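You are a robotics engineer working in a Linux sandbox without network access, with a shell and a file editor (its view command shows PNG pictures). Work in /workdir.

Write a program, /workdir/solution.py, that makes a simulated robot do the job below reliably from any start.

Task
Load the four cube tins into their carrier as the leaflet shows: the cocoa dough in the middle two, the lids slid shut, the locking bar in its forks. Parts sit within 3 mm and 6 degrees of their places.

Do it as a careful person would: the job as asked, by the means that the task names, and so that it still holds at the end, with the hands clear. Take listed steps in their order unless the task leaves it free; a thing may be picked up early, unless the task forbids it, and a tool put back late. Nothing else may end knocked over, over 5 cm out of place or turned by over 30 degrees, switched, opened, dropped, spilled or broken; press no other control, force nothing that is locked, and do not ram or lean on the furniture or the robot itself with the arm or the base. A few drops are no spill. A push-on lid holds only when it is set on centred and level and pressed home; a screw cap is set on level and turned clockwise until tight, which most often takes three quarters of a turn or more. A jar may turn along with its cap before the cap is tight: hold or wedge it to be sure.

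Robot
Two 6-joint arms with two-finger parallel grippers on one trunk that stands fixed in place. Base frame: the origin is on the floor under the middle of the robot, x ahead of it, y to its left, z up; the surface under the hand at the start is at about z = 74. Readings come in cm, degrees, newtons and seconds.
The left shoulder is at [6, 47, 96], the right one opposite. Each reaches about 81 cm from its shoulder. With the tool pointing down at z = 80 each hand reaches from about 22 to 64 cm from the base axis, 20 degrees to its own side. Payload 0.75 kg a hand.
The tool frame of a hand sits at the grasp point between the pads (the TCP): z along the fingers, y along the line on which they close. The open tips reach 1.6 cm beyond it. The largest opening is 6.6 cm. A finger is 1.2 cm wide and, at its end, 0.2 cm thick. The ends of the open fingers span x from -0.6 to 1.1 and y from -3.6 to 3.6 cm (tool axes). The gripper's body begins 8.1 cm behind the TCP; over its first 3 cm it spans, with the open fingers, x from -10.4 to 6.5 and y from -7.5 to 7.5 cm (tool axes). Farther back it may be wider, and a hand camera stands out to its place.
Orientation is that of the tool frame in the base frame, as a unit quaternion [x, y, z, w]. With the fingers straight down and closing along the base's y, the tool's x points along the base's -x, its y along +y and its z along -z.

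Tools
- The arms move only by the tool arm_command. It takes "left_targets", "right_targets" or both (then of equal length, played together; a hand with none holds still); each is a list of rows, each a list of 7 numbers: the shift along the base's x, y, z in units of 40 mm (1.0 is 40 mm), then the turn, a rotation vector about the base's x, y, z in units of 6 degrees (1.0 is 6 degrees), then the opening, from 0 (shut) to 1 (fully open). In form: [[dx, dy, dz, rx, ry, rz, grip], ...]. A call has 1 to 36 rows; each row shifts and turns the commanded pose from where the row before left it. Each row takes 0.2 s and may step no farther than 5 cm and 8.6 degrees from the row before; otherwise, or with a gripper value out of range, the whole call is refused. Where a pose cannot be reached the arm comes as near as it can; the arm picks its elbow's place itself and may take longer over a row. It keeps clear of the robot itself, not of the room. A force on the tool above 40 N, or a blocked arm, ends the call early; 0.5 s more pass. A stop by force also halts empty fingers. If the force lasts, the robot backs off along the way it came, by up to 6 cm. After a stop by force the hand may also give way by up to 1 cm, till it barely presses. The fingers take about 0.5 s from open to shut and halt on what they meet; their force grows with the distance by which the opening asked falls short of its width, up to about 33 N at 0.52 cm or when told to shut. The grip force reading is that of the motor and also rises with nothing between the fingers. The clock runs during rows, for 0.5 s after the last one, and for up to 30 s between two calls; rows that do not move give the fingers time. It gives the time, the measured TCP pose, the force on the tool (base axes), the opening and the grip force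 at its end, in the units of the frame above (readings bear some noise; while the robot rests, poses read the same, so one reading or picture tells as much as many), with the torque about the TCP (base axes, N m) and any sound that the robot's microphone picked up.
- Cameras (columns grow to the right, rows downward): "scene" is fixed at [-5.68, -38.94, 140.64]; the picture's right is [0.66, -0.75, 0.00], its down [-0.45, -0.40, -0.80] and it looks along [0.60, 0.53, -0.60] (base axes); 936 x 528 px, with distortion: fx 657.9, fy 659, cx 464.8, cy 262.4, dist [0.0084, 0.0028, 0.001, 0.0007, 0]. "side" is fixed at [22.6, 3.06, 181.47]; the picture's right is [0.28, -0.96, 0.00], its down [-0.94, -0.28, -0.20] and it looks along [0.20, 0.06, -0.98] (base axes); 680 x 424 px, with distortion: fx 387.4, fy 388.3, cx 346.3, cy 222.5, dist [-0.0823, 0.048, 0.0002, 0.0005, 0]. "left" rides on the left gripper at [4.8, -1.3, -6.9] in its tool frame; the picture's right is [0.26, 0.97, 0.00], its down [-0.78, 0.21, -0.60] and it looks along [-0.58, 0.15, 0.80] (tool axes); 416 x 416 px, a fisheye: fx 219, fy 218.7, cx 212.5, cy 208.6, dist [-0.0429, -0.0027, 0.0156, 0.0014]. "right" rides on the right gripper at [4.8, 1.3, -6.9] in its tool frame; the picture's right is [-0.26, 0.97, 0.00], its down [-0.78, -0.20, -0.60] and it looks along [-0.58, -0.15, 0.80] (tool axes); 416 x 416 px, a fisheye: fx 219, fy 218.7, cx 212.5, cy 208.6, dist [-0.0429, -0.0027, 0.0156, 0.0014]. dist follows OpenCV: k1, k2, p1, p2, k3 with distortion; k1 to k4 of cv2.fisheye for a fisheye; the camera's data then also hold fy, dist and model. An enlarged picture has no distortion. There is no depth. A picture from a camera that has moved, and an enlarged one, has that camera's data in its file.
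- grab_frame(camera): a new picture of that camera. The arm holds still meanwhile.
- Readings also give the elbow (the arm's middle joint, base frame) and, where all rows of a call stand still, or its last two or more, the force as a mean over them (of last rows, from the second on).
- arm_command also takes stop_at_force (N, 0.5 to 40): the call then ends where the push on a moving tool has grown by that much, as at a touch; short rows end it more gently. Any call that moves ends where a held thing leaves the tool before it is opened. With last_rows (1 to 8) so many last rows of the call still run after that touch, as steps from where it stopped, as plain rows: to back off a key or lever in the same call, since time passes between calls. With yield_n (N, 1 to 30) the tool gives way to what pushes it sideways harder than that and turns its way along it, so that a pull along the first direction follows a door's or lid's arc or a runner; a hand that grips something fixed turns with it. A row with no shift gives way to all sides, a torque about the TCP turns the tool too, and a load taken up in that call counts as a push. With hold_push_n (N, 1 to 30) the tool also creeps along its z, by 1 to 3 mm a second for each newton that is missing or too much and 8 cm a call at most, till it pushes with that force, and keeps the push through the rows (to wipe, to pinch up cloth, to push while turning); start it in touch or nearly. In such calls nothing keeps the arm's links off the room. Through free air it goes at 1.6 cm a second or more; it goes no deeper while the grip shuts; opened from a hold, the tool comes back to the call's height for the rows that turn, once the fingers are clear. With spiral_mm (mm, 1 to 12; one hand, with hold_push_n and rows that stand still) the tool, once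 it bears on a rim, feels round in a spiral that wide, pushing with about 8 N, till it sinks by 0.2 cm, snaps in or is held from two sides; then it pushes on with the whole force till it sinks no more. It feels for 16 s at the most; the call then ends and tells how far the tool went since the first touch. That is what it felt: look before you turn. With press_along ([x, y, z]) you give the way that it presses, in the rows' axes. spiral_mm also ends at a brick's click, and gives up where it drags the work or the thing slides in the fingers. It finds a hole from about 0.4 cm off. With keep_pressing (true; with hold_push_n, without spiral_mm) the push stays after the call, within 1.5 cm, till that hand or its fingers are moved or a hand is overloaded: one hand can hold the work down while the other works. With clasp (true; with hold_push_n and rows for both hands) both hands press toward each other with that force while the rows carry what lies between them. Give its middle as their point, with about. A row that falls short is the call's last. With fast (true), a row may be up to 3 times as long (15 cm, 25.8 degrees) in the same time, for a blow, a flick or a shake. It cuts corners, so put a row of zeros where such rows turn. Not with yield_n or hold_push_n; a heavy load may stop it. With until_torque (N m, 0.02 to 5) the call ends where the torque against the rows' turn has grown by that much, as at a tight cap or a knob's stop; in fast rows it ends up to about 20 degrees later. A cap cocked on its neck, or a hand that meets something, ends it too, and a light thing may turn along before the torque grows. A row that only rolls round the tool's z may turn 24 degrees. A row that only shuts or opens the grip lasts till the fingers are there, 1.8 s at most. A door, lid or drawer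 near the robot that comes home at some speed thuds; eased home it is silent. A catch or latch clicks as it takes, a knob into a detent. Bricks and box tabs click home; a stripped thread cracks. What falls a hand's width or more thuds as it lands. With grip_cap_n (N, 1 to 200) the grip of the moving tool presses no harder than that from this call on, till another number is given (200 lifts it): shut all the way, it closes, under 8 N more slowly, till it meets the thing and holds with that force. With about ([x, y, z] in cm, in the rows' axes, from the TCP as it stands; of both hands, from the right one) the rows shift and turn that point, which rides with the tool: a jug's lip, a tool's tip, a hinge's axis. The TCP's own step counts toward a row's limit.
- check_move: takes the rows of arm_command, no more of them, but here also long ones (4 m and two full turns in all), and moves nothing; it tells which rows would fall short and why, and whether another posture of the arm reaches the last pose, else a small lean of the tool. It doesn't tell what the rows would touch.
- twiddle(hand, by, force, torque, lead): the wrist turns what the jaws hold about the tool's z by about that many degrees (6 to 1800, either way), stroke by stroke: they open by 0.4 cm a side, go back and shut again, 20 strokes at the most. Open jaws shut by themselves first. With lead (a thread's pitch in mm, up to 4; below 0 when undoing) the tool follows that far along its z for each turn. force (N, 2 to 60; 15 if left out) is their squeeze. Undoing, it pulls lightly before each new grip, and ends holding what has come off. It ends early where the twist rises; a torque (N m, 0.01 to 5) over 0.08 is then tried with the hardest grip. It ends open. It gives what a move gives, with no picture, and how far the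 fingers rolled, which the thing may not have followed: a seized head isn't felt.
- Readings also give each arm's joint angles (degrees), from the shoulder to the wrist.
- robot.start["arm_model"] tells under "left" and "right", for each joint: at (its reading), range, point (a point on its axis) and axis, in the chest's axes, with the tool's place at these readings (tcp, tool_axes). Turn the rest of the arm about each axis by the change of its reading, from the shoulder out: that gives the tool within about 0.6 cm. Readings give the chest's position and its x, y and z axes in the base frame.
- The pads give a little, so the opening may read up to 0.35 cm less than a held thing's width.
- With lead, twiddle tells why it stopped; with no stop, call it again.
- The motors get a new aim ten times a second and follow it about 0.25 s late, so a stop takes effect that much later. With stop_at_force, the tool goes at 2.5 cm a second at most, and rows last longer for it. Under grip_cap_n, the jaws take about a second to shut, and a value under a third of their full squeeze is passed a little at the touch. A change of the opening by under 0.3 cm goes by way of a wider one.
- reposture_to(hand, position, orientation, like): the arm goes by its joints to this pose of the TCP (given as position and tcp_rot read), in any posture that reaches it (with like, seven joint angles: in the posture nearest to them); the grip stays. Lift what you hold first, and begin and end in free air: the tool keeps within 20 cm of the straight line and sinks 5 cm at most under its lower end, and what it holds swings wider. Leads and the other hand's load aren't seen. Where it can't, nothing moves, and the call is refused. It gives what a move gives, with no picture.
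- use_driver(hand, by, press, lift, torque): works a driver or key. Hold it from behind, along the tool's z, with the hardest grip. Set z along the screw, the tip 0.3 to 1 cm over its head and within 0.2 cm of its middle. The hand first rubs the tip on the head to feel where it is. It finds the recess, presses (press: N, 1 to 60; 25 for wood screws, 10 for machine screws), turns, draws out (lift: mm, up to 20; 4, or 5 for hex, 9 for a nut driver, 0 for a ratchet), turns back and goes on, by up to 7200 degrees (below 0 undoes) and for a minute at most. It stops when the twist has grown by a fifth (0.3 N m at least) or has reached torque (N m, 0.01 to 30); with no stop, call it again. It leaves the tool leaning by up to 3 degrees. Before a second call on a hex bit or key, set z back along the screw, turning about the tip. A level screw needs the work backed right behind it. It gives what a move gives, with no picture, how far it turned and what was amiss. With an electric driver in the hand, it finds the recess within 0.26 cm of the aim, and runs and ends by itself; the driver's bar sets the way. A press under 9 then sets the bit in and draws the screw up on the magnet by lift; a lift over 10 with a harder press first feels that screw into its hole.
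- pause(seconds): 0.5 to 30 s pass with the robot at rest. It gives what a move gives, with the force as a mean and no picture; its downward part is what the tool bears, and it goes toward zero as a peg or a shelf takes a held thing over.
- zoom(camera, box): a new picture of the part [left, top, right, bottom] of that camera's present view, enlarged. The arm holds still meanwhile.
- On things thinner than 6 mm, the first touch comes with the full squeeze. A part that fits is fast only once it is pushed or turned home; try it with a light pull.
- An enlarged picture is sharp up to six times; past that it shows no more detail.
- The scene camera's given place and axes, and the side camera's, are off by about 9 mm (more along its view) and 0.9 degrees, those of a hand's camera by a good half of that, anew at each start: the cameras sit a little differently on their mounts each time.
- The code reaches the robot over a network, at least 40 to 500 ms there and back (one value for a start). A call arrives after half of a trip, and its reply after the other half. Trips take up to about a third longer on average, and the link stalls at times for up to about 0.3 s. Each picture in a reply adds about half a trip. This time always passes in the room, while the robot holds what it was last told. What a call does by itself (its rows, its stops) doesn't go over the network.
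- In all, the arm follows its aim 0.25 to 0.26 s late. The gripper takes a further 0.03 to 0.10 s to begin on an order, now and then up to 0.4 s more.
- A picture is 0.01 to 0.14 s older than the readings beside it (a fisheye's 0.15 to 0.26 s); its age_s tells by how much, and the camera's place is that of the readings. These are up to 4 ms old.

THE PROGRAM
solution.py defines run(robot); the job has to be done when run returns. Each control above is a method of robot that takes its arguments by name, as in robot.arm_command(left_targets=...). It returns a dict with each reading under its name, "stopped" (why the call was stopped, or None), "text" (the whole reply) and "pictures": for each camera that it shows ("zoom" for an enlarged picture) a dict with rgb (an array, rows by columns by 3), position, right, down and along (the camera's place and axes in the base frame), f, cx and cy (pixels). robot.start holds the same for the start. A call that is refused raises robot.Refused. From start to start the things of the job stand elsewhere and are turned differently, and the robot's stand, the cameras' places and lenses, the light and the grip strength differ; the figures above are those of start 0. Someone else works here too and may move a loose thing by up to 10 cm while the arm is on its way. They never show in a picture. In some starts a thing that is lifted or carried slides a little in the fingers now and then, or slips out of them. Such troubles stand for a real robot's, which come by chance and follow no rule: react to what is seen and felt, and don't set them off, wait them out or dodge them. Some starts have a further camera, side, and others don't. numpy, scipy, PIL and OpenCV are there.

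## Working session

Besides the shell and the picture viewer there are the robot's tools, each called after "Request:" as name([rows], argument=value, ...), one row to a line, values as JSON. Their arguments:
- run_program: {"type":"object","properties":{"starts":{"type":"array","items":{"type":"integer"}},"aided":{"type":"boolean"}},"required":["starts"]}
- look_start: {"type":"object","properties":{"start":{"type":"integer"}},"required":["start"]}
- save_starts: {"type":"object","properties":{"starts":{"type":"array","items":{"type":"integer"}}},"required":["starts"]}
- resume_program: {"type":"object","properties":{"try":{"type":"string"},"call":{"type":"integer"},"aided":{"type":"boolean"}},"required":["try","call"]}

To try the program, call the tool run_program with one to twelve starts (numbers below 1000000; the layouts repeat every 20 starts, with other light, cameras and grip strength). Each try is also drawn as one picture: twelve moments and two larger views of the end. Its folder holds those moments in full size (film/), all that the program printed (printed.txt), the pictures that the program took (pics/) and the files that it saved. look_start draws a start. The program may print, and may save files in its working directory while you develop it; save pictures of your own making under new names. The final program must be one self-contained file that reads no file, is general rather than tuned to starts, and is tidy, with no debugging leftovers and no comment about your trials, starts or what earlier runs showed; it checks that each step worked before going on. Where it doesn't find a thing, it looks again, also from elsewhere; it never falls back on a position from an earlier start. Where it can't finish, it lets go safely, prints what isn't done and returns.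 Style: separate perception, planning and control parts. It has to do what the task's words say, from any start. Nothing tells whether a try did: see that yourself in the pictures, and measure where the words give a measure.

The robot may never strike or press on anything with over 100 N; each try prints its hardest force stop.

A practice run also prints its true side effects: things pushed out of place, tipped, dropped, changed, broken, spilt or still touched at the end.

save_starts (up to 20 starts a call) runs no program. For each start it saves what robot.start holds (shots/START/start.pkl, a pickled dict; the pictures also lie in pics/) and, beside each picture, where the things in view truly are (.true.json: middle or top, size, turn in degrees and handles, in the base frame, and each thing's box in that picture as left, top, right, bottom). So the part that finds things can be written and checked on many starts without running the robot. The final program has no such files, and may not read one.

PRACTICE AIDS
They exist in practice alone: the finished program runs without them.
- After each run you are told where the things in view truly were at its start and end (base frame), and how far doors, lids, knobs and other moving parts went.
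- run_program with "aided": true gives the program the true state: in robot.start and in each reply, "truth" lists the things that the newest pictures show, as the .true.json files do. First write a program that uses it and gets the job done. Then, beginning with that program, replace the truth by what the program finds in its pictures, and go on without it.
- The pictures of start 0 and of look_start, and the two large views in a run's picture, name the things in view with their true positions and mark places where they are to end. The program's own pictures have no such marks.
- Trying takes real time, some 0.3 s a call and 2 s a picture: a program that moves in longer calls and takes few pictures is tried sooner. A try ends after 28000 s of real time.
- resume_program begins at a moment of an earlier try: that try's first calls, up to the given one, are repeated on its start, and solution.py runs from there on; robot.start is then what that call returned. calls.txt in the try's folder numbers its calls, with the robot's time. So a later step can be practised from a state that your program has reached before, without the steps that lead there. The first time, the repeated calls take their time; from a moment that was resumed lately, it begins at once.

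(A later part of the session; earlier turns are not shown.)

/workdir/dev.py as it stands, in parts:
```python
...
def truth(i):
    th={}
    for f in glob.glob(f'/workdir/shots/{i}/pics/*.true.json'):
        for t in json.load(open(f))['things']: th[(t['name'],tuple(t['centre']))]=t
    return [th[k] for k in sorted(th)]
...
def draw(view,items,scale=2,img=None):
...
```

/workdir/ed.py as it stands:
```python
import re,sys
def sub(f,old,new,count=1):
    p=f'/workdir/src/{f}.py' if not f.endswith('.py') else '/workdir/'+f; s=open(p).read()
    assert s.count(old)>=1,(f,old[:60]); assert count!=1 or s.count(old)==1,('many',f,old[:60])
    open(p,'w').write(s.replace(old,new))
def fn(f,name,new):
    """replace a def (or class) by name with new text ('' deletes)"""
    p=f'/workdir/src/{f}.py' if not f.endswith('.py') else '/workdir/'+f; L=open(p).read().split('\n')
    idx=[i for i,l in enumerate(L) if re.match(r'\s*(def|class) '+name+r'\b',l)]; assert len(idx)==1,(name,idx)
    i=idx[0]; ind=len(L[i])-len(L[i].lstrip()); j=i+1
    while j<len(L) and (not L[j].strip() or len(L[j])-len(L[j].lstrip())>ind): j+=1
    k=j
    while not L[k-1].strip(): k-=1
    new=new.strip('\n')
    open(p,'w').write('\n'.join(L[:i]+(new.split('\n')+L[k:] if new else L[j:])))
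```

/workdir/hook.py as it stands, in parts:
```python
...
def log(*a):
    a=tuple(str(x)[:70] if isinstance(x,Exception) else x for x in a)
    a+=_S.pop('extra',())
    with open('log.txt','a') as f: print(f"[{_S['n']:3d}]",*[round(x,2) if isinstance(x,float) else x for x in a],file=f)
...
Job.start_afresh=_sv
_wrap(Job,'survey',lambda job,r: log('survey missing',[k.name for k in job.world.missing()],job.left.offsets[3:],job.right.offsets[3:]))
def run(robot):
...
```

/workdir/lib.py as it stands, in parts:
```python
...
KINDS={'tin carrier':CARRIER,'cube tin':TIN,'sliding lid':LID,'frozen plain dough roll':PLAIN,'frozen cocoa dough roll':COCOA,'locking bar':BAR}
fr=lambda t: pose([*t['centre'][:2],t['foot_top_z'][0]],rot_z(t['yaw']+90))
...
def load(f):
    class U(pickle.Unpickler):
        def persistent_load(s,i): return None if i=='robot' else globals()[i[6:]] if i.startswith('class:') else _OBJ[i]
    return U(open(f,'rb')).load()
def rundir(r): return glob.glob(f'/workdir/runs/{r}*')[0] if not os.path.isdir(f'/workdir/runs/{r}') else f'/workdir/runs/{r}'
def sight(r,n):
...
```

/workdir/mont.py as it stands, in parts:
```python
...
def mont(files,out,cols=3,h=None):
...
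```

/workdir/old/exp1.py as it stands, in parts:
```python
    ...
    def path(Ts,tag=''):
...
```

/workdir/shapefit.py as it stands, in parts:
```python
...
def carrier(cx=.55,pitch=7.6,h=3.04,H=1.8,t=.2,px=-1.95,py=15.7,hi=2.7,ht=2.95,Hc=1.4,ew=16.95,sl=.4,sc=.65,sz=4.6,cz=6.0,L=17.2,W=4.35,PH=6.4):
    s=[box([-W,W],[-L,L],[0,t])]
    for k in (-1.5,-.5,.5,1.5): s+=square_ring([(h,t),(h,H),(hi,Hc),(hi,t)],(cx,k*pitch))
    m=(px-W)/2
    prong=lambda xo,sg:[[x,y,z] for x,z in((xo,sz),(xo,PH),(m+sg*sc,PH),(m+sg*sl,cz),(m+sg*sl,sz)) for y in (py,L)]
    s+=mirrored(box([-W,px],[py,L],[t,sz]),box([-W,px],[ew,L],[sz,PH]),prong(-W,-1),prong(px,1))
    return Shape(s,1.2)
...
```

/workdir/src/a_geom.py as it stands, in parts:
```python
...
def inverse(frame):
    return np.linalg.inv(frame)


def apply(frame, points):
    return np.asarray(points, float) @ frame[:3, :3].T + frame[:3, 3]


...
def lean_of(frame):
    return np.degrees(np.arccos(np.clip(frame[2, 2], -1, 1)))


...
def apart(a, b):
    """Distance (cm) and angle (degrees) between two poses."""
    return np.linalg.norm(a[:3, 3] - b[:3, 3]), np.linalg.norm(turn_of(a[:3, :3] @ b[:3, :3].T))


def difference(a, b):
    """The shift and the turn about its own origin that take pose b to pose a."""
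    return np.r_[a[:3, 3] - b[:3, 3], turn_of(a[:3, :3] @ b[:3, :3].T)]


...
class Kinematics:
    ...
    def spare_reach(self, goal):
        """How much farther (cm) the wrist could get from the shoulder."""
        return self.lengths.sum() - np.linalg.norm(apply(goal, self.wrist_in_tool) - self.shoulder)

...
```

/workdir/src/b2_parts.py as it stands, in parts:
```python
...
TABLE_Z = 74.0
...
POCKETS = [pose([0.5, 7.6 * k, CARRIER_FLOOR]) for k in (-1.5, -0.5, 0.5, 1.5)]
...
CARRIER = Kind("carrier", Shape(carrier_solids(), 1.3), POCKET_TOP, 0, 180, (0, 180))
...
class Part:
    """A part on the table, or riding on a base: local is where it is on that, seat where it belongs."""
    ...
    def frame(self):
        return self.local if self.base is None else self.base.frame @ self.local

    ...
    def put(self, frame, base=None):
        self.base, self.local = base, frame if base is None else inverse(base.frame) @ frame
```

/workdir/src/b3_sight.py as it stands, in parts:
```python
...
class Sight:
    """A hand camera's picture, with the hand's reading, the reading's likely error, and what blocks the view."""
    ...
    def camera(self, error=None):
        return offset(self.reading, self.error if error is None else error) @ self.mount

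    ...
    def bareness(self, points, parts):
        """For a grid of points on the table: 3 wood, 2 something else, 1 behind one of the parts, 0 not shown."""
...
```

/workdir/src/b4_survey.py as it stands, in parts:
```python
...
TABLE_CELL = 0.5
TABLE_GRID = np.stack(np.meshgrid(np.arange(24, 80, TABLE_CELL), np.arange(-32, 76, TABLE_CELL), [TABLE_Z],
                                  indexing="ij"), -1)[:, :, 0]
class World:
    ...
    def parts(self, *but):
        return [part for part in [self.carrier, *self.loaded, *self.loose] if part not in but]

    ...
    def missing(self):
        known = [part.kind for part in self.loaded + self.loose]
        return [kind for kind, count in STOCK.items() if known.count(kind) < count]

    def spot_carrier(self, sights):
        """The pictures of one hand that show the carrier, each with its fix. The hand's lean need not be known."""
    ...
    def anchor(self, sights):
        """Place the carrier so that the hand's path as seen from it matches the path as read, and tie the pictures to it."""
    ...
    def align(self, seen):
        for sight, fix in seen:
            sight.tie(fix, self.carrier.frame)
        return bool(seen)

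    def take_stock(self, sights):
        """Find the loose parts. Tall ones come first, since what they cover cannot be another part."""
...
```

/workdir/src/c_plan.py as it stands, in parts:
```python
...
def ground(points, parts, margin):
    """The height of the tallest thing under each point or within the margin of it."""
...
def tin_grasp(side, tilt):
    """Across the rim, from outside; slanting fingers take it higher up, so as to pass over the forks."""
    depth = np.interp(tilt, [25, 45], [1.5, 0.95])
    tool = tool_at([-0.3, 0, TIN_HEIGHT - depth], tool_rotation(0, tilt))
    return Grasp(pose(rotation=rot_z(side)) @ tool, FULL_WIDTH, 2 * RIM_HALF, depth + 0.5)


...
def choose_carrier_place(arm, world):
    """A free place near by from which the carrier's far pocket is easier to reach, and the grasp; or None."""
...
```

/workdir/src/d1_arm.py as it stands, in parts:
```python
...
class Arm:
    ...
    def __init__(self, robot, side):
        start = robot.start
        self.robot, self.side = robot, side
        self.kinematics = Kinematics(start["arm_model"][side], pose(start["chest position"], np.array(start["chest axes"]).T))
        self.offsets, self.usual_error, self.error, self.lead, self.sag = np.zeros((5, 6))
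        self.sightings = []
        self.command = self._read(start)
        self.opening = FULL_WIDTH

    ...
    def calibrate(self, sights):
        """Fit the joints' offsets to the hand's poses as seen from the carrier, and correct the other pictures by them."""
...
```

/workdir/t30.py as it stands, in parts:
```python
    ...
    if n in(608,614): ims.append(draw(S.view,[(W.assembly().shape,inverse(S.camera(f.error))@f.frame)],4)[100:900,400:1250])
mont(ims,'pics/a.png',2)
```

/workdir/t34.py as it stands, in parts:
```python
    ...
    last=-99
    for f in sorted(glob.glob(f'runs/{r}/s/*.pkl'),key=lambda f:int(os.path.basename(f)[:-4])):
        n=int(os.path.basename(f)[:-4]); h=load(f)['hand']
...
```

```bash
cd /workdir && cat > t40.py <<'E'
"""t40.py run n... : redo a survey offline"""
from lib import *
r=sys.argv[1]; ns=list(map(int,sys.argv[2:]))
if len(ns)==1: ns=sorted(n for n in (int(os.path.basename(f)[:-4]) for f in glob.glob(rundir(r)+'/s/*.pkl')) if n<=ns[0])[-7:]
SH=[sight(r,n) for n in ns]; L,R=SH[4][1],SH[-1][1]; W=L.world; left=[s for s,h in SH[:5]]; right=[s for s,h in SH[5:]]
print(W.anchor(left),W.align(W.spot_carrier(right)),[s.tied for s in left+right]); L.calibrate(left); R.calibrate(right)
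for s in left+right: print(s.error)
f0=Sight.find
def find(s,kind,*a,**k):
    r=f0(s,kind,*a,**k); print(kind.name,(left+right).index(s),' '.join('(%.1f %.1f %.2f %.2f)'%(*f.frame[:2,3],f.support,f.shown) for f in r if f.support>.35)); return r
Sight.find=find
W.take_stock(left+right)
T={(t['name'],*t['centre']):t for s,h in SH for t in h.truth or []}
for k,t in sorted(T.items()):
    kd=KINDS.get(t['name']); c=[p for p in W.parts() if p.kind is kd]
    if c: p=min(c,key=lambda p:apart(p.frame,fr(t))[0]); print(k,t['tilt'],p.frame[:2,3]-t['centre'][:2])
mont([draw(s.view,[(p.kind.shape,inverse(s.camera())@p.frame) for p in W.parts()],1.1)[:340] for s in left+right],'pics/a.png',4)
E
python3 t40.py 032_start13 64
```

```text
True True [False, True, True, True, True, True, True]
[ 0.08  0.19  0.30  0.27  0.30 -0.21]
[ 0.12  0.31  0.36  0.49  0.36 -0.16]
[ 0.11 -0.02  0.21  0.58  0.59 -0.17]
[ 0.02  0.34  0.18 -0.47  0.68 -0.82]
[-0.10 -0.06  0.33  0.36  0.41 -0.01]
[-0.47  0.08  0.19 -0.12  0.41  0.07]
[-0.36  0.03  0.17  0.19  0.23  0.29]
tin 0 (57.3 51.4 0.69 1.00) (45.7 48.5 0.61 1.00) (44.6 38.0 0.60 0.90)
tin 1 (45.5 48.6 0.76 0.87) (57.0 51.6 0.62 1.00) (64.6 40.6 0.59 0.94)
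tin 2 (64.7 40.6 0.63 1.00)
tin 3 (49.9 -2.2 0.41 0.55) (62.3 -5.9 0.39 1.00)
tin 4 (44.5 38.3 0.64 1.00) (37.8 -2.2 0.44 1.00)
tin 5 (50.1 -6.4 0.41 1.00)
tin 6 (37.9 -6.3 0.43 1.00) (60.5 -9.7 0.43 1.00) (38.7 -13.8 0.40 1.00) (48.0 -6.1 0.40 1.00)
plain roll 0 
plain roll 1 
plain roll 2 
plain roll 3 
plain roll 4 (43.0 19.2 0.68 1.00)
plain roll 5 
plain roll 6 
cocoa roll 0 
cocoa roll 1 
cocoa roll 2 
cocoa roll 3 
cocoa roll 4 (42.2 12.3 0.75 1.00) (41.3 5.2 0.74 1.00)
cocoa roll 5 
cocoa roll 6 (41.3 5.5 0.76 1.00) (42.2 12.4 0.73 1.00)
lid 0 
lid 1 
lid 2 
lid 3 (51.2 -5.8 0.71 0.38)
lid 4 
lid 5 (51.2 -5.7 0.77 1.00) (66.5 -10.2 0.71 1.00)
lid 6 (39.3 -5.9 0.78 1.00) (40.2 -15.0 0.77 1.00) (51.2 -5.7 0.77 1.00)
bar 0 
bar 1 (68.9 25.7 0.46 0.82)
bar 2 (69.9 17.4 0.70 0.95) (55.0 21.2 0.40 1.00)
bar 3 (69.8 17.3 0.69 1.00) (72.2 15.3 0.50 1.00)
bar 4 (38.5 19.4 0.40 1.00) (37.5 9.9 0.36 0.98)
bar 5 (72.7 -6.1 0.46 0.99) (46.2 10.8 0.44 0.76)
bar 6 (38.2 10.1 0.44 0.94) (45.5 12.2 0.37 0.90)
('cube tin', 44.6, 38.0, 76.7) 0 [-0.06  0.27]
('cube tin', 45.6, 48.4, 76.7) 0 [-0.10  0.25]
('cube tin', 56.9, 51.4, 76.7) 0 [ 0.38  0.03]
('cube tin', 64.5, 40.5, 76.7) 0 [ 0.18  0.12]
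('frozen cocoa dough roll', 41.5, 5.4, 76.4) 0 [-0.18  0.05]
('frozen cocoa dough roll', 42.4, 12.3, 76.4) 0 [-0.25 -0.04]
('frozen plain dough roll', 43.2, 19.3, 76.4) 0 [-0.20 -0.10]
('frozen plain dough roll', 44.1, 26.2, 76.4) 0 [-1.10 -7.00]
('locking bar', 70.1, 17.5, 74.8) 0 [-0.28 -0.10]
('sliding lid', 39.5, -5.9, 75.4) 0 [-0.20  0.03]
('sliding lid', 40.4, -15.0, 75.4) 0 [-0.17 -0.05]
('sliding lid', 51.4, -5.7, 75.4) 0 [-0.23 -0.01]
('sliding lid', 66.8, -10.0, 75.4) 0 [-0.33 -0.20]
('tin carrier', 59.5, 18.0, 77.2) 0 [-0.10 -0.05]
```

View /workdir/pics/a.png

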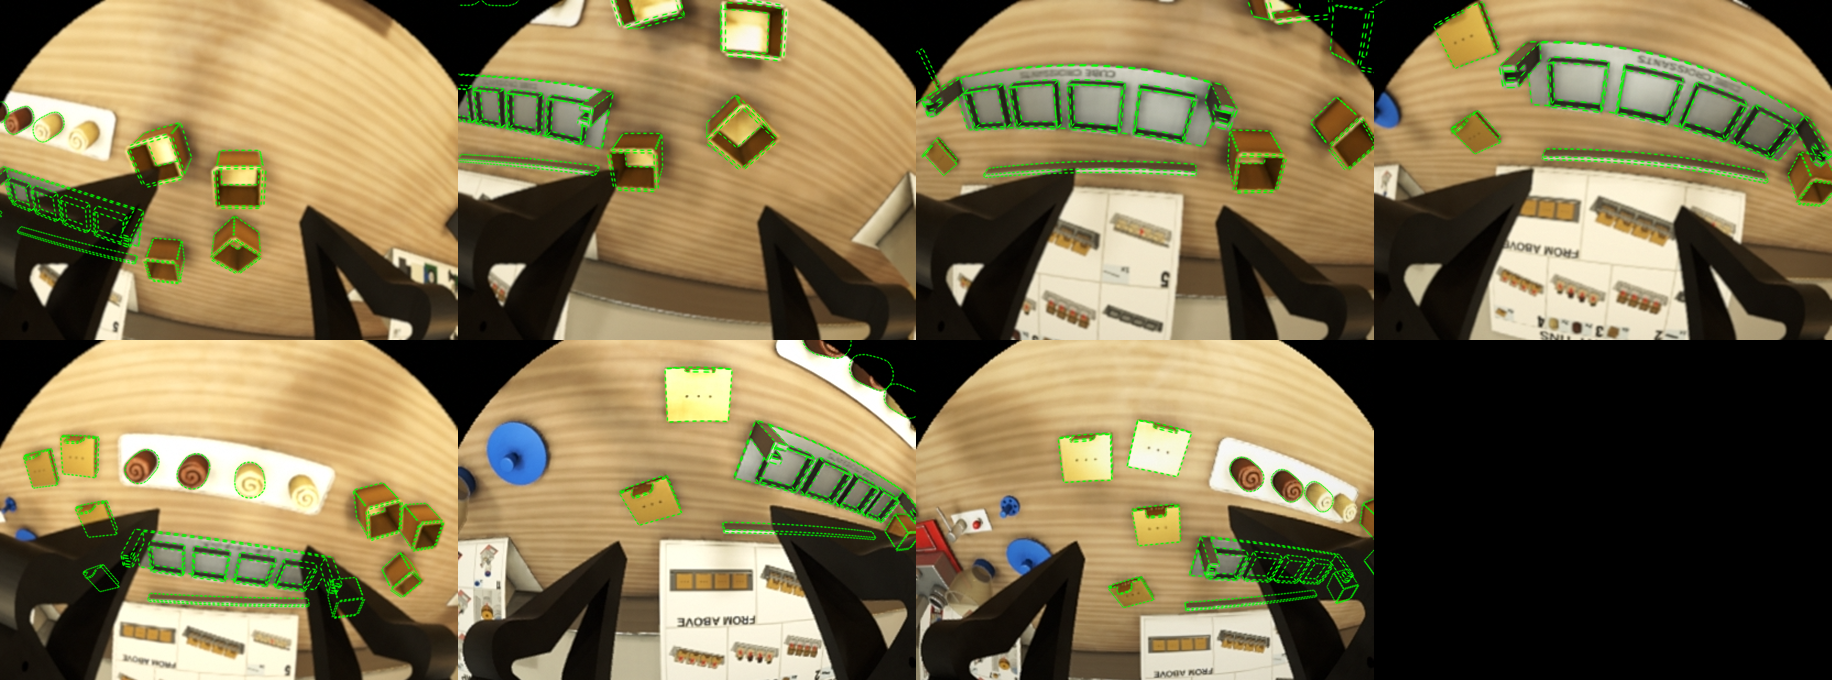

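```bash
cd /workdir && sed -i "s/missing \\\\\[.+\\\\\]/missing \\\\[\\\\x27/" sb && grep -n "re.search" sb; ./sb 031 | cut -c1-700
```

```text
11:        if re.search(r'SETBACK|EXC|SOUND|missing \[\x27|== end|NOT DONE|LOST',t): out.append(f"{n} {step}: "+re.sub(r' +',' ',t.replace('SETBACK ','').replace('the ','').replace('survey ',''))[:200])
start5 46 tin0: left hand did not get where it was sent | 50 tin0: EXC [('withdraw', 1544), ('move', 1166)] Setback('left hand did not get where it was sent')
start6 41 tin0: tin is not where it was | 68 tin0: tin is not where it was | 95 tin0: tin is not where it was | 122 tin0: tin is not where it was | 146 tin0: missing ['bar'] | 146 tin0: == end 382.0 651
start7 585 roll2: left arm was stopped: stopped in row 1 (left hand): held thing | 589 roll2: cocoa roll slipped out of fingers | 951 lock: == end 1455.5 1685
start8 19 fetch_bar: bar is not where it was | 44 fetch_bar: bar is not where it was | 69 fetch_bar: bar is not where it was | 95 fetch_bar: bar is not where it was | 121 fetch_bar: bar is not where it was | 174 fetch_bar: left hand does not come down true on bar | 199 fetch_bar: bar is not where it was | 205 fetch_bar: == end 639.1 810
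start9 595 lock: == end 973.3 1210
start10 482 tin0: no tin can be brought to its pocket | 505 tin0: missing ['bar'] | 505 tin0: == end 801.0 951
start11 1636 fetch_bar: left arm was stopped: stopped in row 7 (left hand): held thing | 1640 fetch_bar: bar slipped out of fingers | 2025 fetch_bar: left arm was stopped: stopped in row 17 (left hand): held thin | 2029 fetch_bar: bar slipped out of fingers | 2138 fetch_bar: left arm was stopped: stopped in row 7 (left hand): held thing | 2142 fetch_bar: bar slipped out of fingers | 2166 fetch_bar: bar is not where it was | 2352 fetch_bar: left arm was stopped: stopped in row 8 (left hand): held thing | 2356 fetch_bar: bar slipped out of fingers | 2469 fetch_bar: bar slipped out of fingers | 2470 fetch_bar: EXC [('withdraw', 1544), ('move', 1162), ('_play', 1146)] Setback('right arm was stop
start12 580 lock: == end 943.4 1229
start13 33 fetch_bar: left arm was stopped: stopped in row 5 (left hand): force on t | 37 fetch_bar: left arm is too short for a move | 57 fetch_bar: missing ['plain roll', 'bar'] | 57 fetch_bar: == end 155.4 289
start14 36 tin0: no tin can be brought to its pocket | 59 tin0: no tin can be brought to its pocket | 82 tin0: no tin can be brought to its pocket | 105 tin0: missing ['bar'] | 105 tin0: == end 298.0 473
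start15 39 tin0: tin is not where it was | 636 lock: == end 1226.0 1446
start16 107 tin3: tin is not where it was | 197 roll1: left arm was stopped: stopped in row 9 (left hand): held thing | 201 roll1: cocoa roll slipped out of fingers | 595 lock: == end 1125.5 1409
```

```bash
cd /workdir && cat > tp.py <<'E'
"""tp.py prefix: toppled things in the truth"""
import glob,json,sys,collections
for d in sorted(glob.glob('runs/'+sys.argv[1]+'*/truth.jsonl')):
    C=collections.defaultdict(list)
    for l in open(d):
        n,T=json.loads(l)
        for t in T:
            if abs(t.get('tilt',0))>8: C[(t['name'],*t['centre'],t['yaw'],t['tilt'])].append(n)
    for k,v in C.items():
        if len(v)>3: print(d.split('/')[1],k,v[0],v[-1],len(v))
E
python3 tp.py 0; python3 - <<'E'
import json
L=open('/workdir/runs/031_start9/truth.jsonl').readlines()
for t in json.loads(L[4])[1]: print(t)
E
```

```text
018_start0 ('cube tin', 62.2, 6.2, 77.7, -87.0, 17) 59 167 38
019_start0 ('cube tin', 55.7, 11.8, 77.6, -83.0, 26) 196 220 10
019_start1 ('locking bar', 70.7, 15.2, 74.3, -87.0, 90) 34 57 11
019_start1 ('locking bar', 70.6, 15.1, 74.3, -87.0, 90) 69 82 7
031_start13 ('locking bar', 53.1, 21.1, 78.3, -90.0, 11) 43 56 7
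{'name': 'tin carrier', 'centre': [56.8, 17.6, 77.2], 'size': [34.4, 8.7, 6.4], 'yaw': -97.0, 'tilt': 0, 'foot_top_z': [74.0, 80.4]}
{'name': 'cube tin', 'centre': [46.0, 39.2, 76.7], 'size': [5.9, 5.9, 5.4], 'yaw': -91.0, 'tilt': 0, 'foot_top_z': [74.0, 79.4]}
{'name': 'frozen plain dough roll', 'centre': [43.6, 29.7, 76.4], 'size': [3.7, 3.7, 4.0], 'yaw': -100.0, 'tilt': 0, 'foot_top_z': [74.4, 78.4]}
{'name': 'sliding lid', 'centre': [37.3, -2.1, 75.4], 'size': [6.6, 6.3, 2.7], 'yaw': -92.0, 'tilt': 0, 'foot_top_z': [74.0, 76.7]}
{'name': 'cube tin', 'centre': [48.0, 54.1, 76.7], 'size': [5.9, 5.9, 5.4], 'yaw': -84.0, 'tilt': 0, 'foot_top_z': [74.0, 79.4]}
{'name': 'frozen cocoa dough roll', 'centre': [41.3, 15.9, 76.4], 'size': [3.7, 3.7, 4.0], 'yaw': -30.0, 'tilt': 0, 'foot_top_z': [74.4, 78.4]}
{'name': 'sliding lid', 'centre': [38.3, -15.0, 75.4], 'size': [6.6, 6.3, 2.7], 'yaw': -91.0, 'tilt': 0, 'foot_top_z': [74.0, 76.7]}
{'name': 'cube tin', 'centre': [61.0, 40.5, 76.7], 'size': [5.9, 5.9, 5.4], 'yaw': -104.0, 'tilt': 0, 'foot_top_z': [74.0, 79.4]}
{'name': 'frozen cocoa dough roll', 'centre': [40.1, 9.0, 76.4], 'size': [3.7, 3.7, 4.0], 'yaw': 40.0, 'tilt': 0, 'foot_top_z': [74.4, 78.4]}
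{'name': 'sliding lid', 'centre': [55.4, -5.2, 75.4], 'size': [6.6, 6.3, 2.7], 'yaw': -87.0, 'tilt': 0, 'foot_top_z': [74.0, 76.7]}
{'name': 'cube tin', 'centre': [60.1, 53.5, 76.7], 'size': [5.9, 5.9, 5.4], 'yaw': -122.0, 'tilt': 0, 'foot_top_z': [74.0, 79.4]}
{'name': 'frozen plain dough roll', 'centre': [42.5, 22.8, 76.4], 'size': [3.7, 3.7, 4.0], 'yaw': 110.0, 'tilt': 0, 'foot_top_z': [74.4, 78.4]}
{'name': 'sliding lid', 'centre': [65.4, -15.6, 75.4], 'size': [6.6, 6.3, 2.7], 'yaw': -75.0, 'tilt': 0, 'foot_top_z': [74.0, 76.7]}
{'name': 'locking bar', 'centre': [67.4, 18.6, 74.8], 'size': [33.6, 0.6, 1.7], 'yaw': -93.0, 'tilt': 0, 'foot_top_z': [74.0, 75.7]}
{'name': 'dough tray', 'centre': [41.9, 19.4, 74.4], 'size': [29.0, 7.8, 0.8], 'yaw': -100.0, 'tilt': 0, 'foot_top_z': [74.0, 74.8]}
{'name': 'valve cage', 'centre': [46.5, -28.5, 75.5], 'size': [3.5, 3.5, 3.0], 'yaw': -90.0, 'tilt': 0, 'foot_top_z': [74.0, 77.0]}
```

```bash
cd /workdir && sed -i 's/len(v)>3/len(v)>int((sys.argv+[3])[2]) or k[-1]>60/' tp.py; python3 tp.py 0; grep -l "held thing" runs/*/log.txt runs/*/printed.txt runs/*/calls.txt 2>/dev/null; for r in runs/0*/log.txt; do grep -H -B2 "STOPPED.*held" $r | cut -c1-150; done | head -70
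```

```text
018_start0 ('cube tin', 62.2, 6.2, 77.7, -87.0, 17) 59 167 38
019_start0 ('cube tin', 55.7, 11.8, 77.6, -83.0, 26) 196 220 10
019_start1 ('locking bar', 70.7, 15.2, 74.3, -87.0, 90) 34 57 11
019_start1 ('locking bar', 71.1, 15.0, 74.3, -87.0, 90) 59 59 1
019_start1 ('locking bar', 70.6, 15.1, 74.3, -87.0, 90) 69 82 7
028_start4 ('cube tin', 20.9, 43.2, 76.7, -3.0, 180) 56 56 1
031_start13 ('locking bar', 53.1, 21.1, 78.3, -90.0, 11) 43 56 7
runs/020_start1/log.txt
runs/024_start1/log.txt
runs/028_start4/log.txt
runs/031_start11/log.txt
runs/031_start16/log.txt
runs/031_start7/log.txt
runs/024_start1/printed.txt
runs/031_start11/printed.txt
runs/020_start1/log.txt-[308] l track cocoa roll {42.7 4.2 25.0 sh 1.00 de [0.04 0.50 0.23] } 0.79 tip [ 0.10 -0.21  3.08]
runs/020_start1/log.txt-[309] l grip 0.0 -> 3.4
runs/020_start1/log.txt:[312] STOPPED stopped in row 12 (left hand): the held thing left the tool; the commanded pose is now the measured one
runs/024_start1/log.txt-[140] l track plain roll {42.0 25.0 0.0 sh 1.00 de [-0.19  0.44 -0.14] } 0.75 tip [0.03 0.15 3.00]
runs/024_start1/log.txt-[141] l grip 0.0 -> 3.46
runs/024_start1/log.txt:[142] STOPPED stopped in row 4 (left hand): the held thing left the tool; the commanded pose is now the measured one
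runs/028_start4/log.txt-[ 46] l track tin {40.2 51.6 -31.8 sh 1.00 de [ 0.03 -1.06 -0.63] } 0.67 tip [-0.40  0.06  4.44]
runs/028_start4/log.txt-[ 47] l grip 0.0 -> 5.81
runs/028_start4/log.txt:[ 50] STOPPED stopped in row 11 (left hand): the held thing left the tool; the commanded pose is now the measured one
runs/031_start11/log.txt-[1631] l track bar {61.0 38.0 25.0 sh 0.05 de [ 0.22 -0.02  0.13] } 0.66 tip [-0.15  0.07  1.04]
runs/031_start11/log.txt-[1633] l grip 0.0 -> 0.51
runs/031_start11/log.txt:[1636] STOPPED stopped in row 7 (left hand): the held thing left the tool; the commanded pose is now the  [-0.2, -0.1, -0.3]
--
runs/031_start11/log.txt-[2022] l grip 0.0 -> 0.5
runs/031_start11/log.txt-[2024]   HOLD bar dtip [-0.30  0.29  0.33] turn [ -5.88 -32.09  -1.66] 0.53
runs/031_start11/log.txt:[2025] STOPPED stopped in row 17 (left hand): the held thing left the tool; the commanded pose is now the [-0.6, -0.1, -2.0]
--
runs/031_start11/log.txt-[2133] l track bar {60.7 40.9 14.1 sh 0.69 de [0.08 1.66 1.25] } 0.63 tip [-0.04  0.04  0.79]
runs/031_start11/log.txt-[2135] l grip 0.0 -> 0.49
runs/031_start11/log.txt:[2138] STOPPED stopped in row 7 (left hand): the held thing left the tool; the commanded pose is now the  [7.8, -0.3, -0.6]
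--
runs/031_start11/log.txt-[2347] l track bar {61.0 38.0 24.9 sh 0.05 de [ 0.27  0.15 -0.00] } 0.64 tip [-0.12  0.03  0.99]
runs/031_start11/log.txt-[2349] l grip 0.0 -> 0.5
runs/031_start11/log.txt:[2352] STOPPED stopped in row 8 (left hand): the held thing left the tool; the commanded pose is now the  [3.1, -0.2, -0.5]
--
runs/031_start11/log.txt-[2469]   HOLD bar dtip [ 0.04 -0.06 -0.03] turn [-0.59  5.30  0.59] 0.62
runs/031_start11/log.txt-[2469] SETBACK the bar slipped out of the fingers
runs/031_start11/log.txt:[2470] STOPPED stopped in row 1 (left hand): the held thing left the tool; the commanded pose is now the  [8.9, 0.9, -0.8]
runs/031_start16/log.txt-[192] l track cocoa roll {43.0 11.2 25.0 sh 1.00 de [-0.03 -0.05  0.14] } 0.80 tip [-0.01  0.12  3.10]
runs/031_start16/log.txt-[194] l grip 0.0 -> 3.42
runs/031_start16/log.txt:[197] STOPPED stopped in row 9 (left hand): the held thing left the tool; the commanded pose is now the  [14.6, -11.6, -3.8]
runs/031_start7/log.txt-[582] l grip 0.0 -> 3.43
runs/031_start7/log.txt-[584]   HOLD cocoa roll dtip [ 0.08  0.01 -0.07] turn [ 0.76 11.69 -0.21] 0.54
runs/031_start7/log.txt:[585] STOPPED stopped in row 1 (left hand): the held thing left the tool; the commanded pose is now the  [-2.6, 4.0, 0.1]
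```

```bash
cd /workdir && grep -h "CONFIRM lid" runs/031*/log.txt runs/030*/log.txt | sed 's/  */ /g; s/0\./\./g' | cut -c14-110; grep -h "CONFIRM bar" runs/03*/log.txt | sed 's/  */ /g; s/0\./\./g'| cut -c14-110; grep -h "CONFIRM tin" runs/03*/log.txt | python3 -c "
import sys,re,numpy as np
A=np.array([[float(x) for x in re.findall(r'-?\d+\.\d+',l)][:7] for l in sys.stdin]); np.set_printoptions(precision=2,suppress=True); print(len(A)); print(np.percentile(A,[0,5,50,95,100],axis=0))"; grep -h "CONFIRM.*roll" runs/032*/log.txt | sed 's/  */ /g; s/0\./\./g' | cut -c1-110
```

```text
 lid [ .04 .01 -.09 .03 .58 -.14] .7 true [-.10 -.00 3.40] 0
 lid [ .06 -.00 .01 -.56 -1.38 .27] .69 true [-.10 -.00 3.40] 0
 lid [-.00 -.01 -.04 -.08 .13 -.06] .7 true [-.10 -.00 3.40] 0
 lid [ .08 -.02 -.10 -.08 .29 -.07] .71 true [-.20 -.00 3.40] 0
 lid [-.03 -.04 .02 -.61 .28 -.12] .72 true [-.11 -.09 3.40] 0
 lid [ .01 .01 -.03 -.52 .46 .64] .78 true [-.10 .01 3.40] 0
 lid [ .09 -.01 -.11 -.36 .34 -.12] .74 true [-.11 -.09 3.40] 0
 lid [ .07 -.01 -.15 -.07 -.04 .30] .73 true [-.11 -.09 3.40] 0
 lid [-.03 -.06 .03 -.69 .18 -.42] .78 true [-.20 .00 3.40] 0
 lid [-.02 .00 -.04 -.30 .06 .11] .71 true [-.10 -.00 3.40] 0
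 lid [ .07 -.00 -.07 -.18 .31 -.29] .73 true [-.10 .00 3.40] 0
 lid [ .13 .01 -.15 -.01 .02 -.11] .74 true [-.10 .00 3.40] 0
 lid [-.03 -.02 -.03 -.45 .20 .38] .78 true [-.10 -.10 3.40] 0
 lid [-.08 -.04 -.01 -.01 .54 -.01] .8 true [-.20 .01 3.40] 0
 lid [ .11 -.02 -.06 -.57 .31 -.37] .74 true [-.10 -.10 3.40] 0
 lid [ .09 -.05 -.11 -.77 -.03 -.40] .73 true [-.10 .00 3.40] 0
 lid [-.04 -.07 .05 -.47 -.05 -.21] .78 true [-.20 -.02 3.40] 0
 lid [-.00 -.02 -.03 -.49 .49 -.16] .75 true [-.09 -.11 3.40] 0
 lid [ .01 .01 -.08 -.58 .40 .27] .71 true [-.20 -.02 3.40] 0
 lid [ .02 -.02 -.06 .03 .65 -.64] .74 true [-.20 -.02 3.40] 0
 bar [ .04 .14 -.07 -.19 .14 .33] .8
 bar [ .06 -.00 -.15 -.03 -.00 .09] .8
 bar [-.01 -.00 .01 -.14 -.00 .15] .78
 bar [ .04 .01 -.21 .01 .01 .02] .74
 bar [ .07 -.00 -.13 -.00 -.00 .03] .81
 bar [ .03 .16 -.04 -.22 .15 .37] .79
136
[[-0.03 -0.12 -0.11 -1.26 -0.29 -1.05  0.62]
 [-0.01 -0.1  -0.05 -0.89 -0.09 -0.67  0.64]
 [ 0.04 -0.03  0.    0.    0.01 -0.05  0.73]
 [ 0.13  0.04  0.    0.03  0.09  0.29  0.8 ]
 [ 0.19  0.07  0.07  0.84  0.21  0.63  0.86]]
[224] CONFIRM plain roll [-.03 -.04 .00 .01 .00 -.00] .72 true [-.01 -.10 -.40] 0
[235] CONFIRM plain roll [ .27 -.36 .00 .00 .00 -.00] .77 true [ .34 -.37 -.40] 0
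[242] CONFIRM plain roll [ .27 -.33 -.00 .00 .00 .00] .7 true [ .45 -.46 -.40] 0
[248] CONFIRM plain roll [ .21 -.25 .01 .00 .00 .00] .63 true [ .34 -.37 -.30] 5
[252] CONFIRM plain roll [ .00 .00 -.00 -.00 -.00 -.00] .0 true [ .23 -.28 -.20] 6
[254] CONFIRM plain roll [ .33 -.32 .00 .00 .00 -.00] .74 true [ .34 -.37 -.40] 0
[261] CONFIRM plain roll [ .21 -.24 .00 .00 .00 .00] .71 true [ .34 -.37 -.40] 0
[267] CONFIRM plain roll [ .13 -.16 .00 .00 .00 .00] .66 true [ .33 -.27 -.40] 1
[270] CONFIRM plain roll [ .07 -.09 .00 .00 .00 .00] .65 true [ .22 -.18 -.40] 2
[272] CONFIRM plain roll [ .11 -.10 .00 .00 .00 -.00] .7 true [ .22 -.18 -.40] 2
[274] CONFIRM plain roll [ .06 -.05 .00 .00 -.00 -.00] .65 true [ .22 -.18 -.30] 2
[276] CONFIRM plain roll [ .14 -.14 .00 .00 .00 -.00] .72 true [ .12 -.19 -.40] 0
[283] CONFIRM plain roll [ .02 -.08 -.00 -.00 .00 .00] .74 true [ .12 -.19 -.40] 0
[285] CONFIRM plain roll [ .14 -.07 .01 .01 .00 -.00] .7 true [ .12 -.19 -.40] 0
[204] CONFIRM plain roll [ .02 .00 .01 .01 .00 -.00] .62 true [ .10 .00 -.40] 0
[231] CONFIRM plain roll [ .07 -.09 .00 .01 .00 -.00] .7 true [ .11 -.19 -.40] 0
```

```bash
cd /workdir && grep -l "\[235\] CONFIRM" runs/032*/log.txt; ./lg 032_start4 218 236 | cut -c1-200;  ./lg 032_start8 218 231 | cut -c1-200
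```

```text
runs/032_start4/log.txt
032_start4
[218] l tin .71 load [.17 -.02 6.87 -.30 -.41 .01] .68 true [.09 .11 7.00] 2
[220] l tin .66 load [-.11 .11 2.21 -.36 .07 .12] .65 true [-.11 .09 2.30] 2
[224] HOLD plain roll dtip [.10 -.09 -.05] turn [1.09 3.51 -.83] .72
[224] l tin .64 load [-.25 .09 1.94 1.18 3.30 -.08] .72 true [-.10 -.01 2.00] 2
[228] l tin .66 load [.30 -.07 2.27 -.19 -.12 .00] .59 true [.32 -.17 2.40] 4
[232] l tin .66 load [.02 -.11 2.12 -.15 -.15 .17] .67 true [.02 -.20 2.20] 4
[233] l grip 3.91 -> 3.9
[235] l plain roll .69 tip [1.12 -.71 11.03]
[235] CONFIRM tin [.00 -.01 -.00 .01 .01 -.18] .75
[235] CONFIRM plain roll [.27 -.36 .00 .00 .00 -.00] .77 true [.34 -.37 -.40] 0
[236] l grip .0 -> .02
032_start8
[218] l tin .68 load [.08 -.06 8.11 .42 .16 .23] .64 true [.00 .00 8.20] 1
[220] l tin .69 load [-.31 .27 6.62 .65 .71 .12] .65 true [-.33 .38 6.70] 1
[222] l tin .67 load [.13 -.11 7.27 -.30 -.69 .22] .64 true [.10 .01 7.30] 1
[224] l tin .61 load [-.10 .15 2.31 .03 -.23 .09] .59 true [-.11 .19 2.40] 1
[228] l tin .60 load [.07 -.09 2.12 -.23 -.15 -.09] .68 true [.10 .01 2.20] 1
[229] l grip 3.99 -> 4.05
[231] l plain roll .65 tip [1.40 -.95 11.14]
[231] CONFIRM tin [.00 -.01 -.01 -.01 .01 -.13] .71
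[231] CONFIRM plain roll [.07 -.09 .00 .01 .00 -.00] .7 true [.11 -.19 -.40] 0
[231] == load_roll 1 t 499.4 real 524
```

```bash
cd /workdir && ls runs/032_start6/*.pkl runs/032_start8/*.pkl runs/032_start4/*.pkl; cat > t41.py <<'E'
from lib import *
ims=[]
for f in sys.argv[1:]:
    job=load('runs/'+f)[1]; W=job.world; im=np.dstack([np.clip(W.room*100,0,255).astype(np.uint8)]*3); im=cv2.resize(im,None,fx=3,fy=3,interpolation=0)
    for p in W.parts():
        for q in ((apply(p.frame,p.kind.shape.middles)-TABLE_GRID[0,0])[:,1::-1]/TABLE_CELL*3+1).astype(int): cv2.circle(im,tuple(map(int,q)),0,(255,0,0),-1)
    ims.append(im[::-1,::-1]); c=choose_carrier_place(job.left,W)
    print(f,job.left.kinematics.spare_reach(W.carrier.frame @ POCKETS[0] @ tin_grasp(0, 30).tool),c and difference(c[1],W.carrier.frame))
mont(ims,'pics/a.png',3)
E
python3 t41.py 032_start6/state24.pkl 032_start8/state24.pkl 032_start4/state24.pkl
```

```text
runs/032_start4/state106.pkl
runs/032_start4/state129.pkl
runs/032_start4/state153.pkl
runs/032_start4/state175.pkl
runs/032_start4/state199.pkl
runs/032_start4/state24.pkl
runs/032_start4/state285.pkl
runs/032_start4/state62.pkl
runs/032_start6/state104.pkl
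runs/032_start6/state126.pkl
runs/032_start6/state148.pkl
runs/032_start6/state174.pkl
runs/032_start6/state204.pkl
runs/032_start6/state24.pkl
runs/032_start6/state78.pkl
runs/032_start8/state112.pkl
runs/032_start8/state139.pkl
runs/032_start8/state159.pkl
runs/032_start8/state183.pkl
runs/032_start8/state205.pkl
runs/032_start8/state231.pkl
runs/032_start8/state24.pkl
runs/032_start8/state74.pkl
032_start6/state24.pkl 0.0258692330591046 None
032_start8/state24.pkl -1.567863885539282 None
032_start4/state24.pkl -1.8603076301340522 [-2.00  2.00  0.00  0.00  0.00 -9.00]
```

View /workdir/pics/a.png

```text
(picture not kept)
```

```bash
cd /workdir && cp -r src src_032 && wc -l src/* | tail -1 && python3 - <<'E'
from ed import *
fn('b4_survey','map_room','''
    def map_room(self, sights):
        votes = np.array([sight.bareness(TABLE_GRID, self.parts()) for sight in sights])
        covered = ground(TABLE_GRID.reshape(-1, 3), [self.carrier], 0.8).reshape(votes.shape[1:]) > TABLE_Z
        bare = covered | (votes.any(0) & (2 * (votes == 3).sum(0) >= (votes == 2).sum(0)))
        self.room = TABLE_CELL * ndimage.distance_transform_edt(np.pad(ndimage.median_filter(bare, 5)[1:-1, 1:-1], 1))
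''')
E
cat > t42.py <<'E'
"""cache surveys: tied sights + world, for offline work"""
from lib import *
from multiprocessing import Pool
import re
def one(a):
    r,end=a; out=f'sv/{r}_{end}.pkl'
    if os.path.exists(out): return
    ns=sorted(n for n in (int(os.path.basename(f)[:-4]) for f in glob.glob(rundir(r)+'/s/*.pkl')) if n<=end)[-7:]
    SH=[sight(r,n) for n in ns]; L,R=SH[4][1],SH[-1][1]; W=L.world; left=[s for s,h in SH[:5]]; right=[s for s,h in SH[5:]]
    for h in (L,R): h.sightings=getattr(h,'sightings',[])
    if not W.anchor(left): print(a,'no carrier'); return
    W.align(W.spot_carrier(right)); L.calibrate(left); R.calibrate(right)
    pickle.dump((r,ns,[s.error for s in left+right],W.carrier.frame),open(out,'wb'))
os.makedirs('sv',exist_ok=True)
jobs=[(d.split('/')[1],int(l[1:l.index(']')])) for p in sys.argv[1:] for d in sorted(glob.glob(f'runs/{p}*/log.txt')) for l in [l for l in open(d) if 'survey missing' in l][:6]]
print(len(jobs)); Pool(2).map(one,jobs,1)
E
cat >> lib.py <<'E'
def survey(f):
    r,ns,errs,C=pickle.load(open(f if '/' in f else f'/workdir/sv/{f}.pkl','rb')); SH=[sight(r,n) for n in ns]; W=SH[4][1].world
    W.carrier=W.carrier or Part(CARRIER,None); W.carrier.put(C)
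    for (s,h),e in zip(SH,errs): s.error=e
    T={(t['name'],*t['centre']):t for s,h in SH for t in h.truth or [] if t['name'] in KINDS}
    return W,[s for s,h in SH],list(T.values())
E
export OMP_NUM_THREADS=1 OPENBLAS_NUM_THREADS=1; time python3 t42.py 032 031_start6 031_start10 031_start14 031_start13 031_start7 031_start16 031_start15 031_start9 031_start12; ls sv | wc -l
```

```text
 1649 total
44
44
real	2m7.680s
user	4m5.560s
sys	0m0.915s
```

```bash
cd /workdir && cat > t43.py <<'E'
"""take stock on all cached surveys"""
from lib import *
from multiprocessing import Pool
def one(f):
    W,S,T=survey(f); t0=time.time()
    if os.environ.get('FRESH'): W.loose=[]
    W.take_stock(S); out=[]
    for p in W.loose:
        c=[t for t in T if KINDS[t['name']] is p.kind]; mid=apply(p.frame,p.kind.shape.corners.mean(0)*[0,0,1])
        t=min(c,key=lambda t:np.linalg.norm(mid-t['centre'])); d=np.linalg.norm((mid-t['centre'])[:2])
        if d>1 or abs(t['tilt']-lean_of(p.frame))>8: out.append(f"{p.kind.name} {mid} off {d:.1f} tilt {t['tilt']} {lean_of(p.frame):.0f}")
    if out or W.missing(): print(f[3:-4],[k.name for k in W.missing()],out,round(time.time()-t0),flush=True)
    im=np.dstack([np.clip(W.room*100,0,255).astype(np.uint8)]*3); im=cv2.resize(im,None,fx=2,fy=2,interpolation=0)
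    for p in W.parts():
        for q in ((apply(p.frame,p.kind.shape.middles)-TABLE_GRID[0,0])[:,1::-1]/TABLE_CELL*2+1).astype(int): cv2.circle(im,tuple(map(int,q)),0,(255,0,0),-1)
    im=im[::-1,::-1].copy(); cv2.putText(im,f[3:-4],(3,216),0,.4,(255,0,255)); return im
F=sorted(f for p in sys.argv[1:] for f in glob.glob(f'sv/{p}*')); mont(Pool(2).map(one,F,1)[::max(1,len(F)//12)][:16],'pics/a.png',4)
E
export OMP_NUM_THREADS=1 OPENBLAS_NUM_THREADS=1; time python3 t43.py 03
```

```text
031_start12_16 [] ['lid [ 56.50 -16.35  74.83] off 1.2 tilt 0 0'] 23
031_start13_57 ['plain roll', 'bar'] [] 23
032_start13_112 ['plain roll'] [] 24
032_start13_136 ['plain roll'] [] 24
032_start13_160 ['tin'] [] 24
032_start13_64 ['plain roll'] [] 25
032_start13_88 ['tin'] [] 26
032_start14_51 [] ['tin [ 58.38  52.27  77.56] off 1.4 tilt 0 0'] 30
real	9m17.961s
user	17m47.008s
sys	0m12.051s
```

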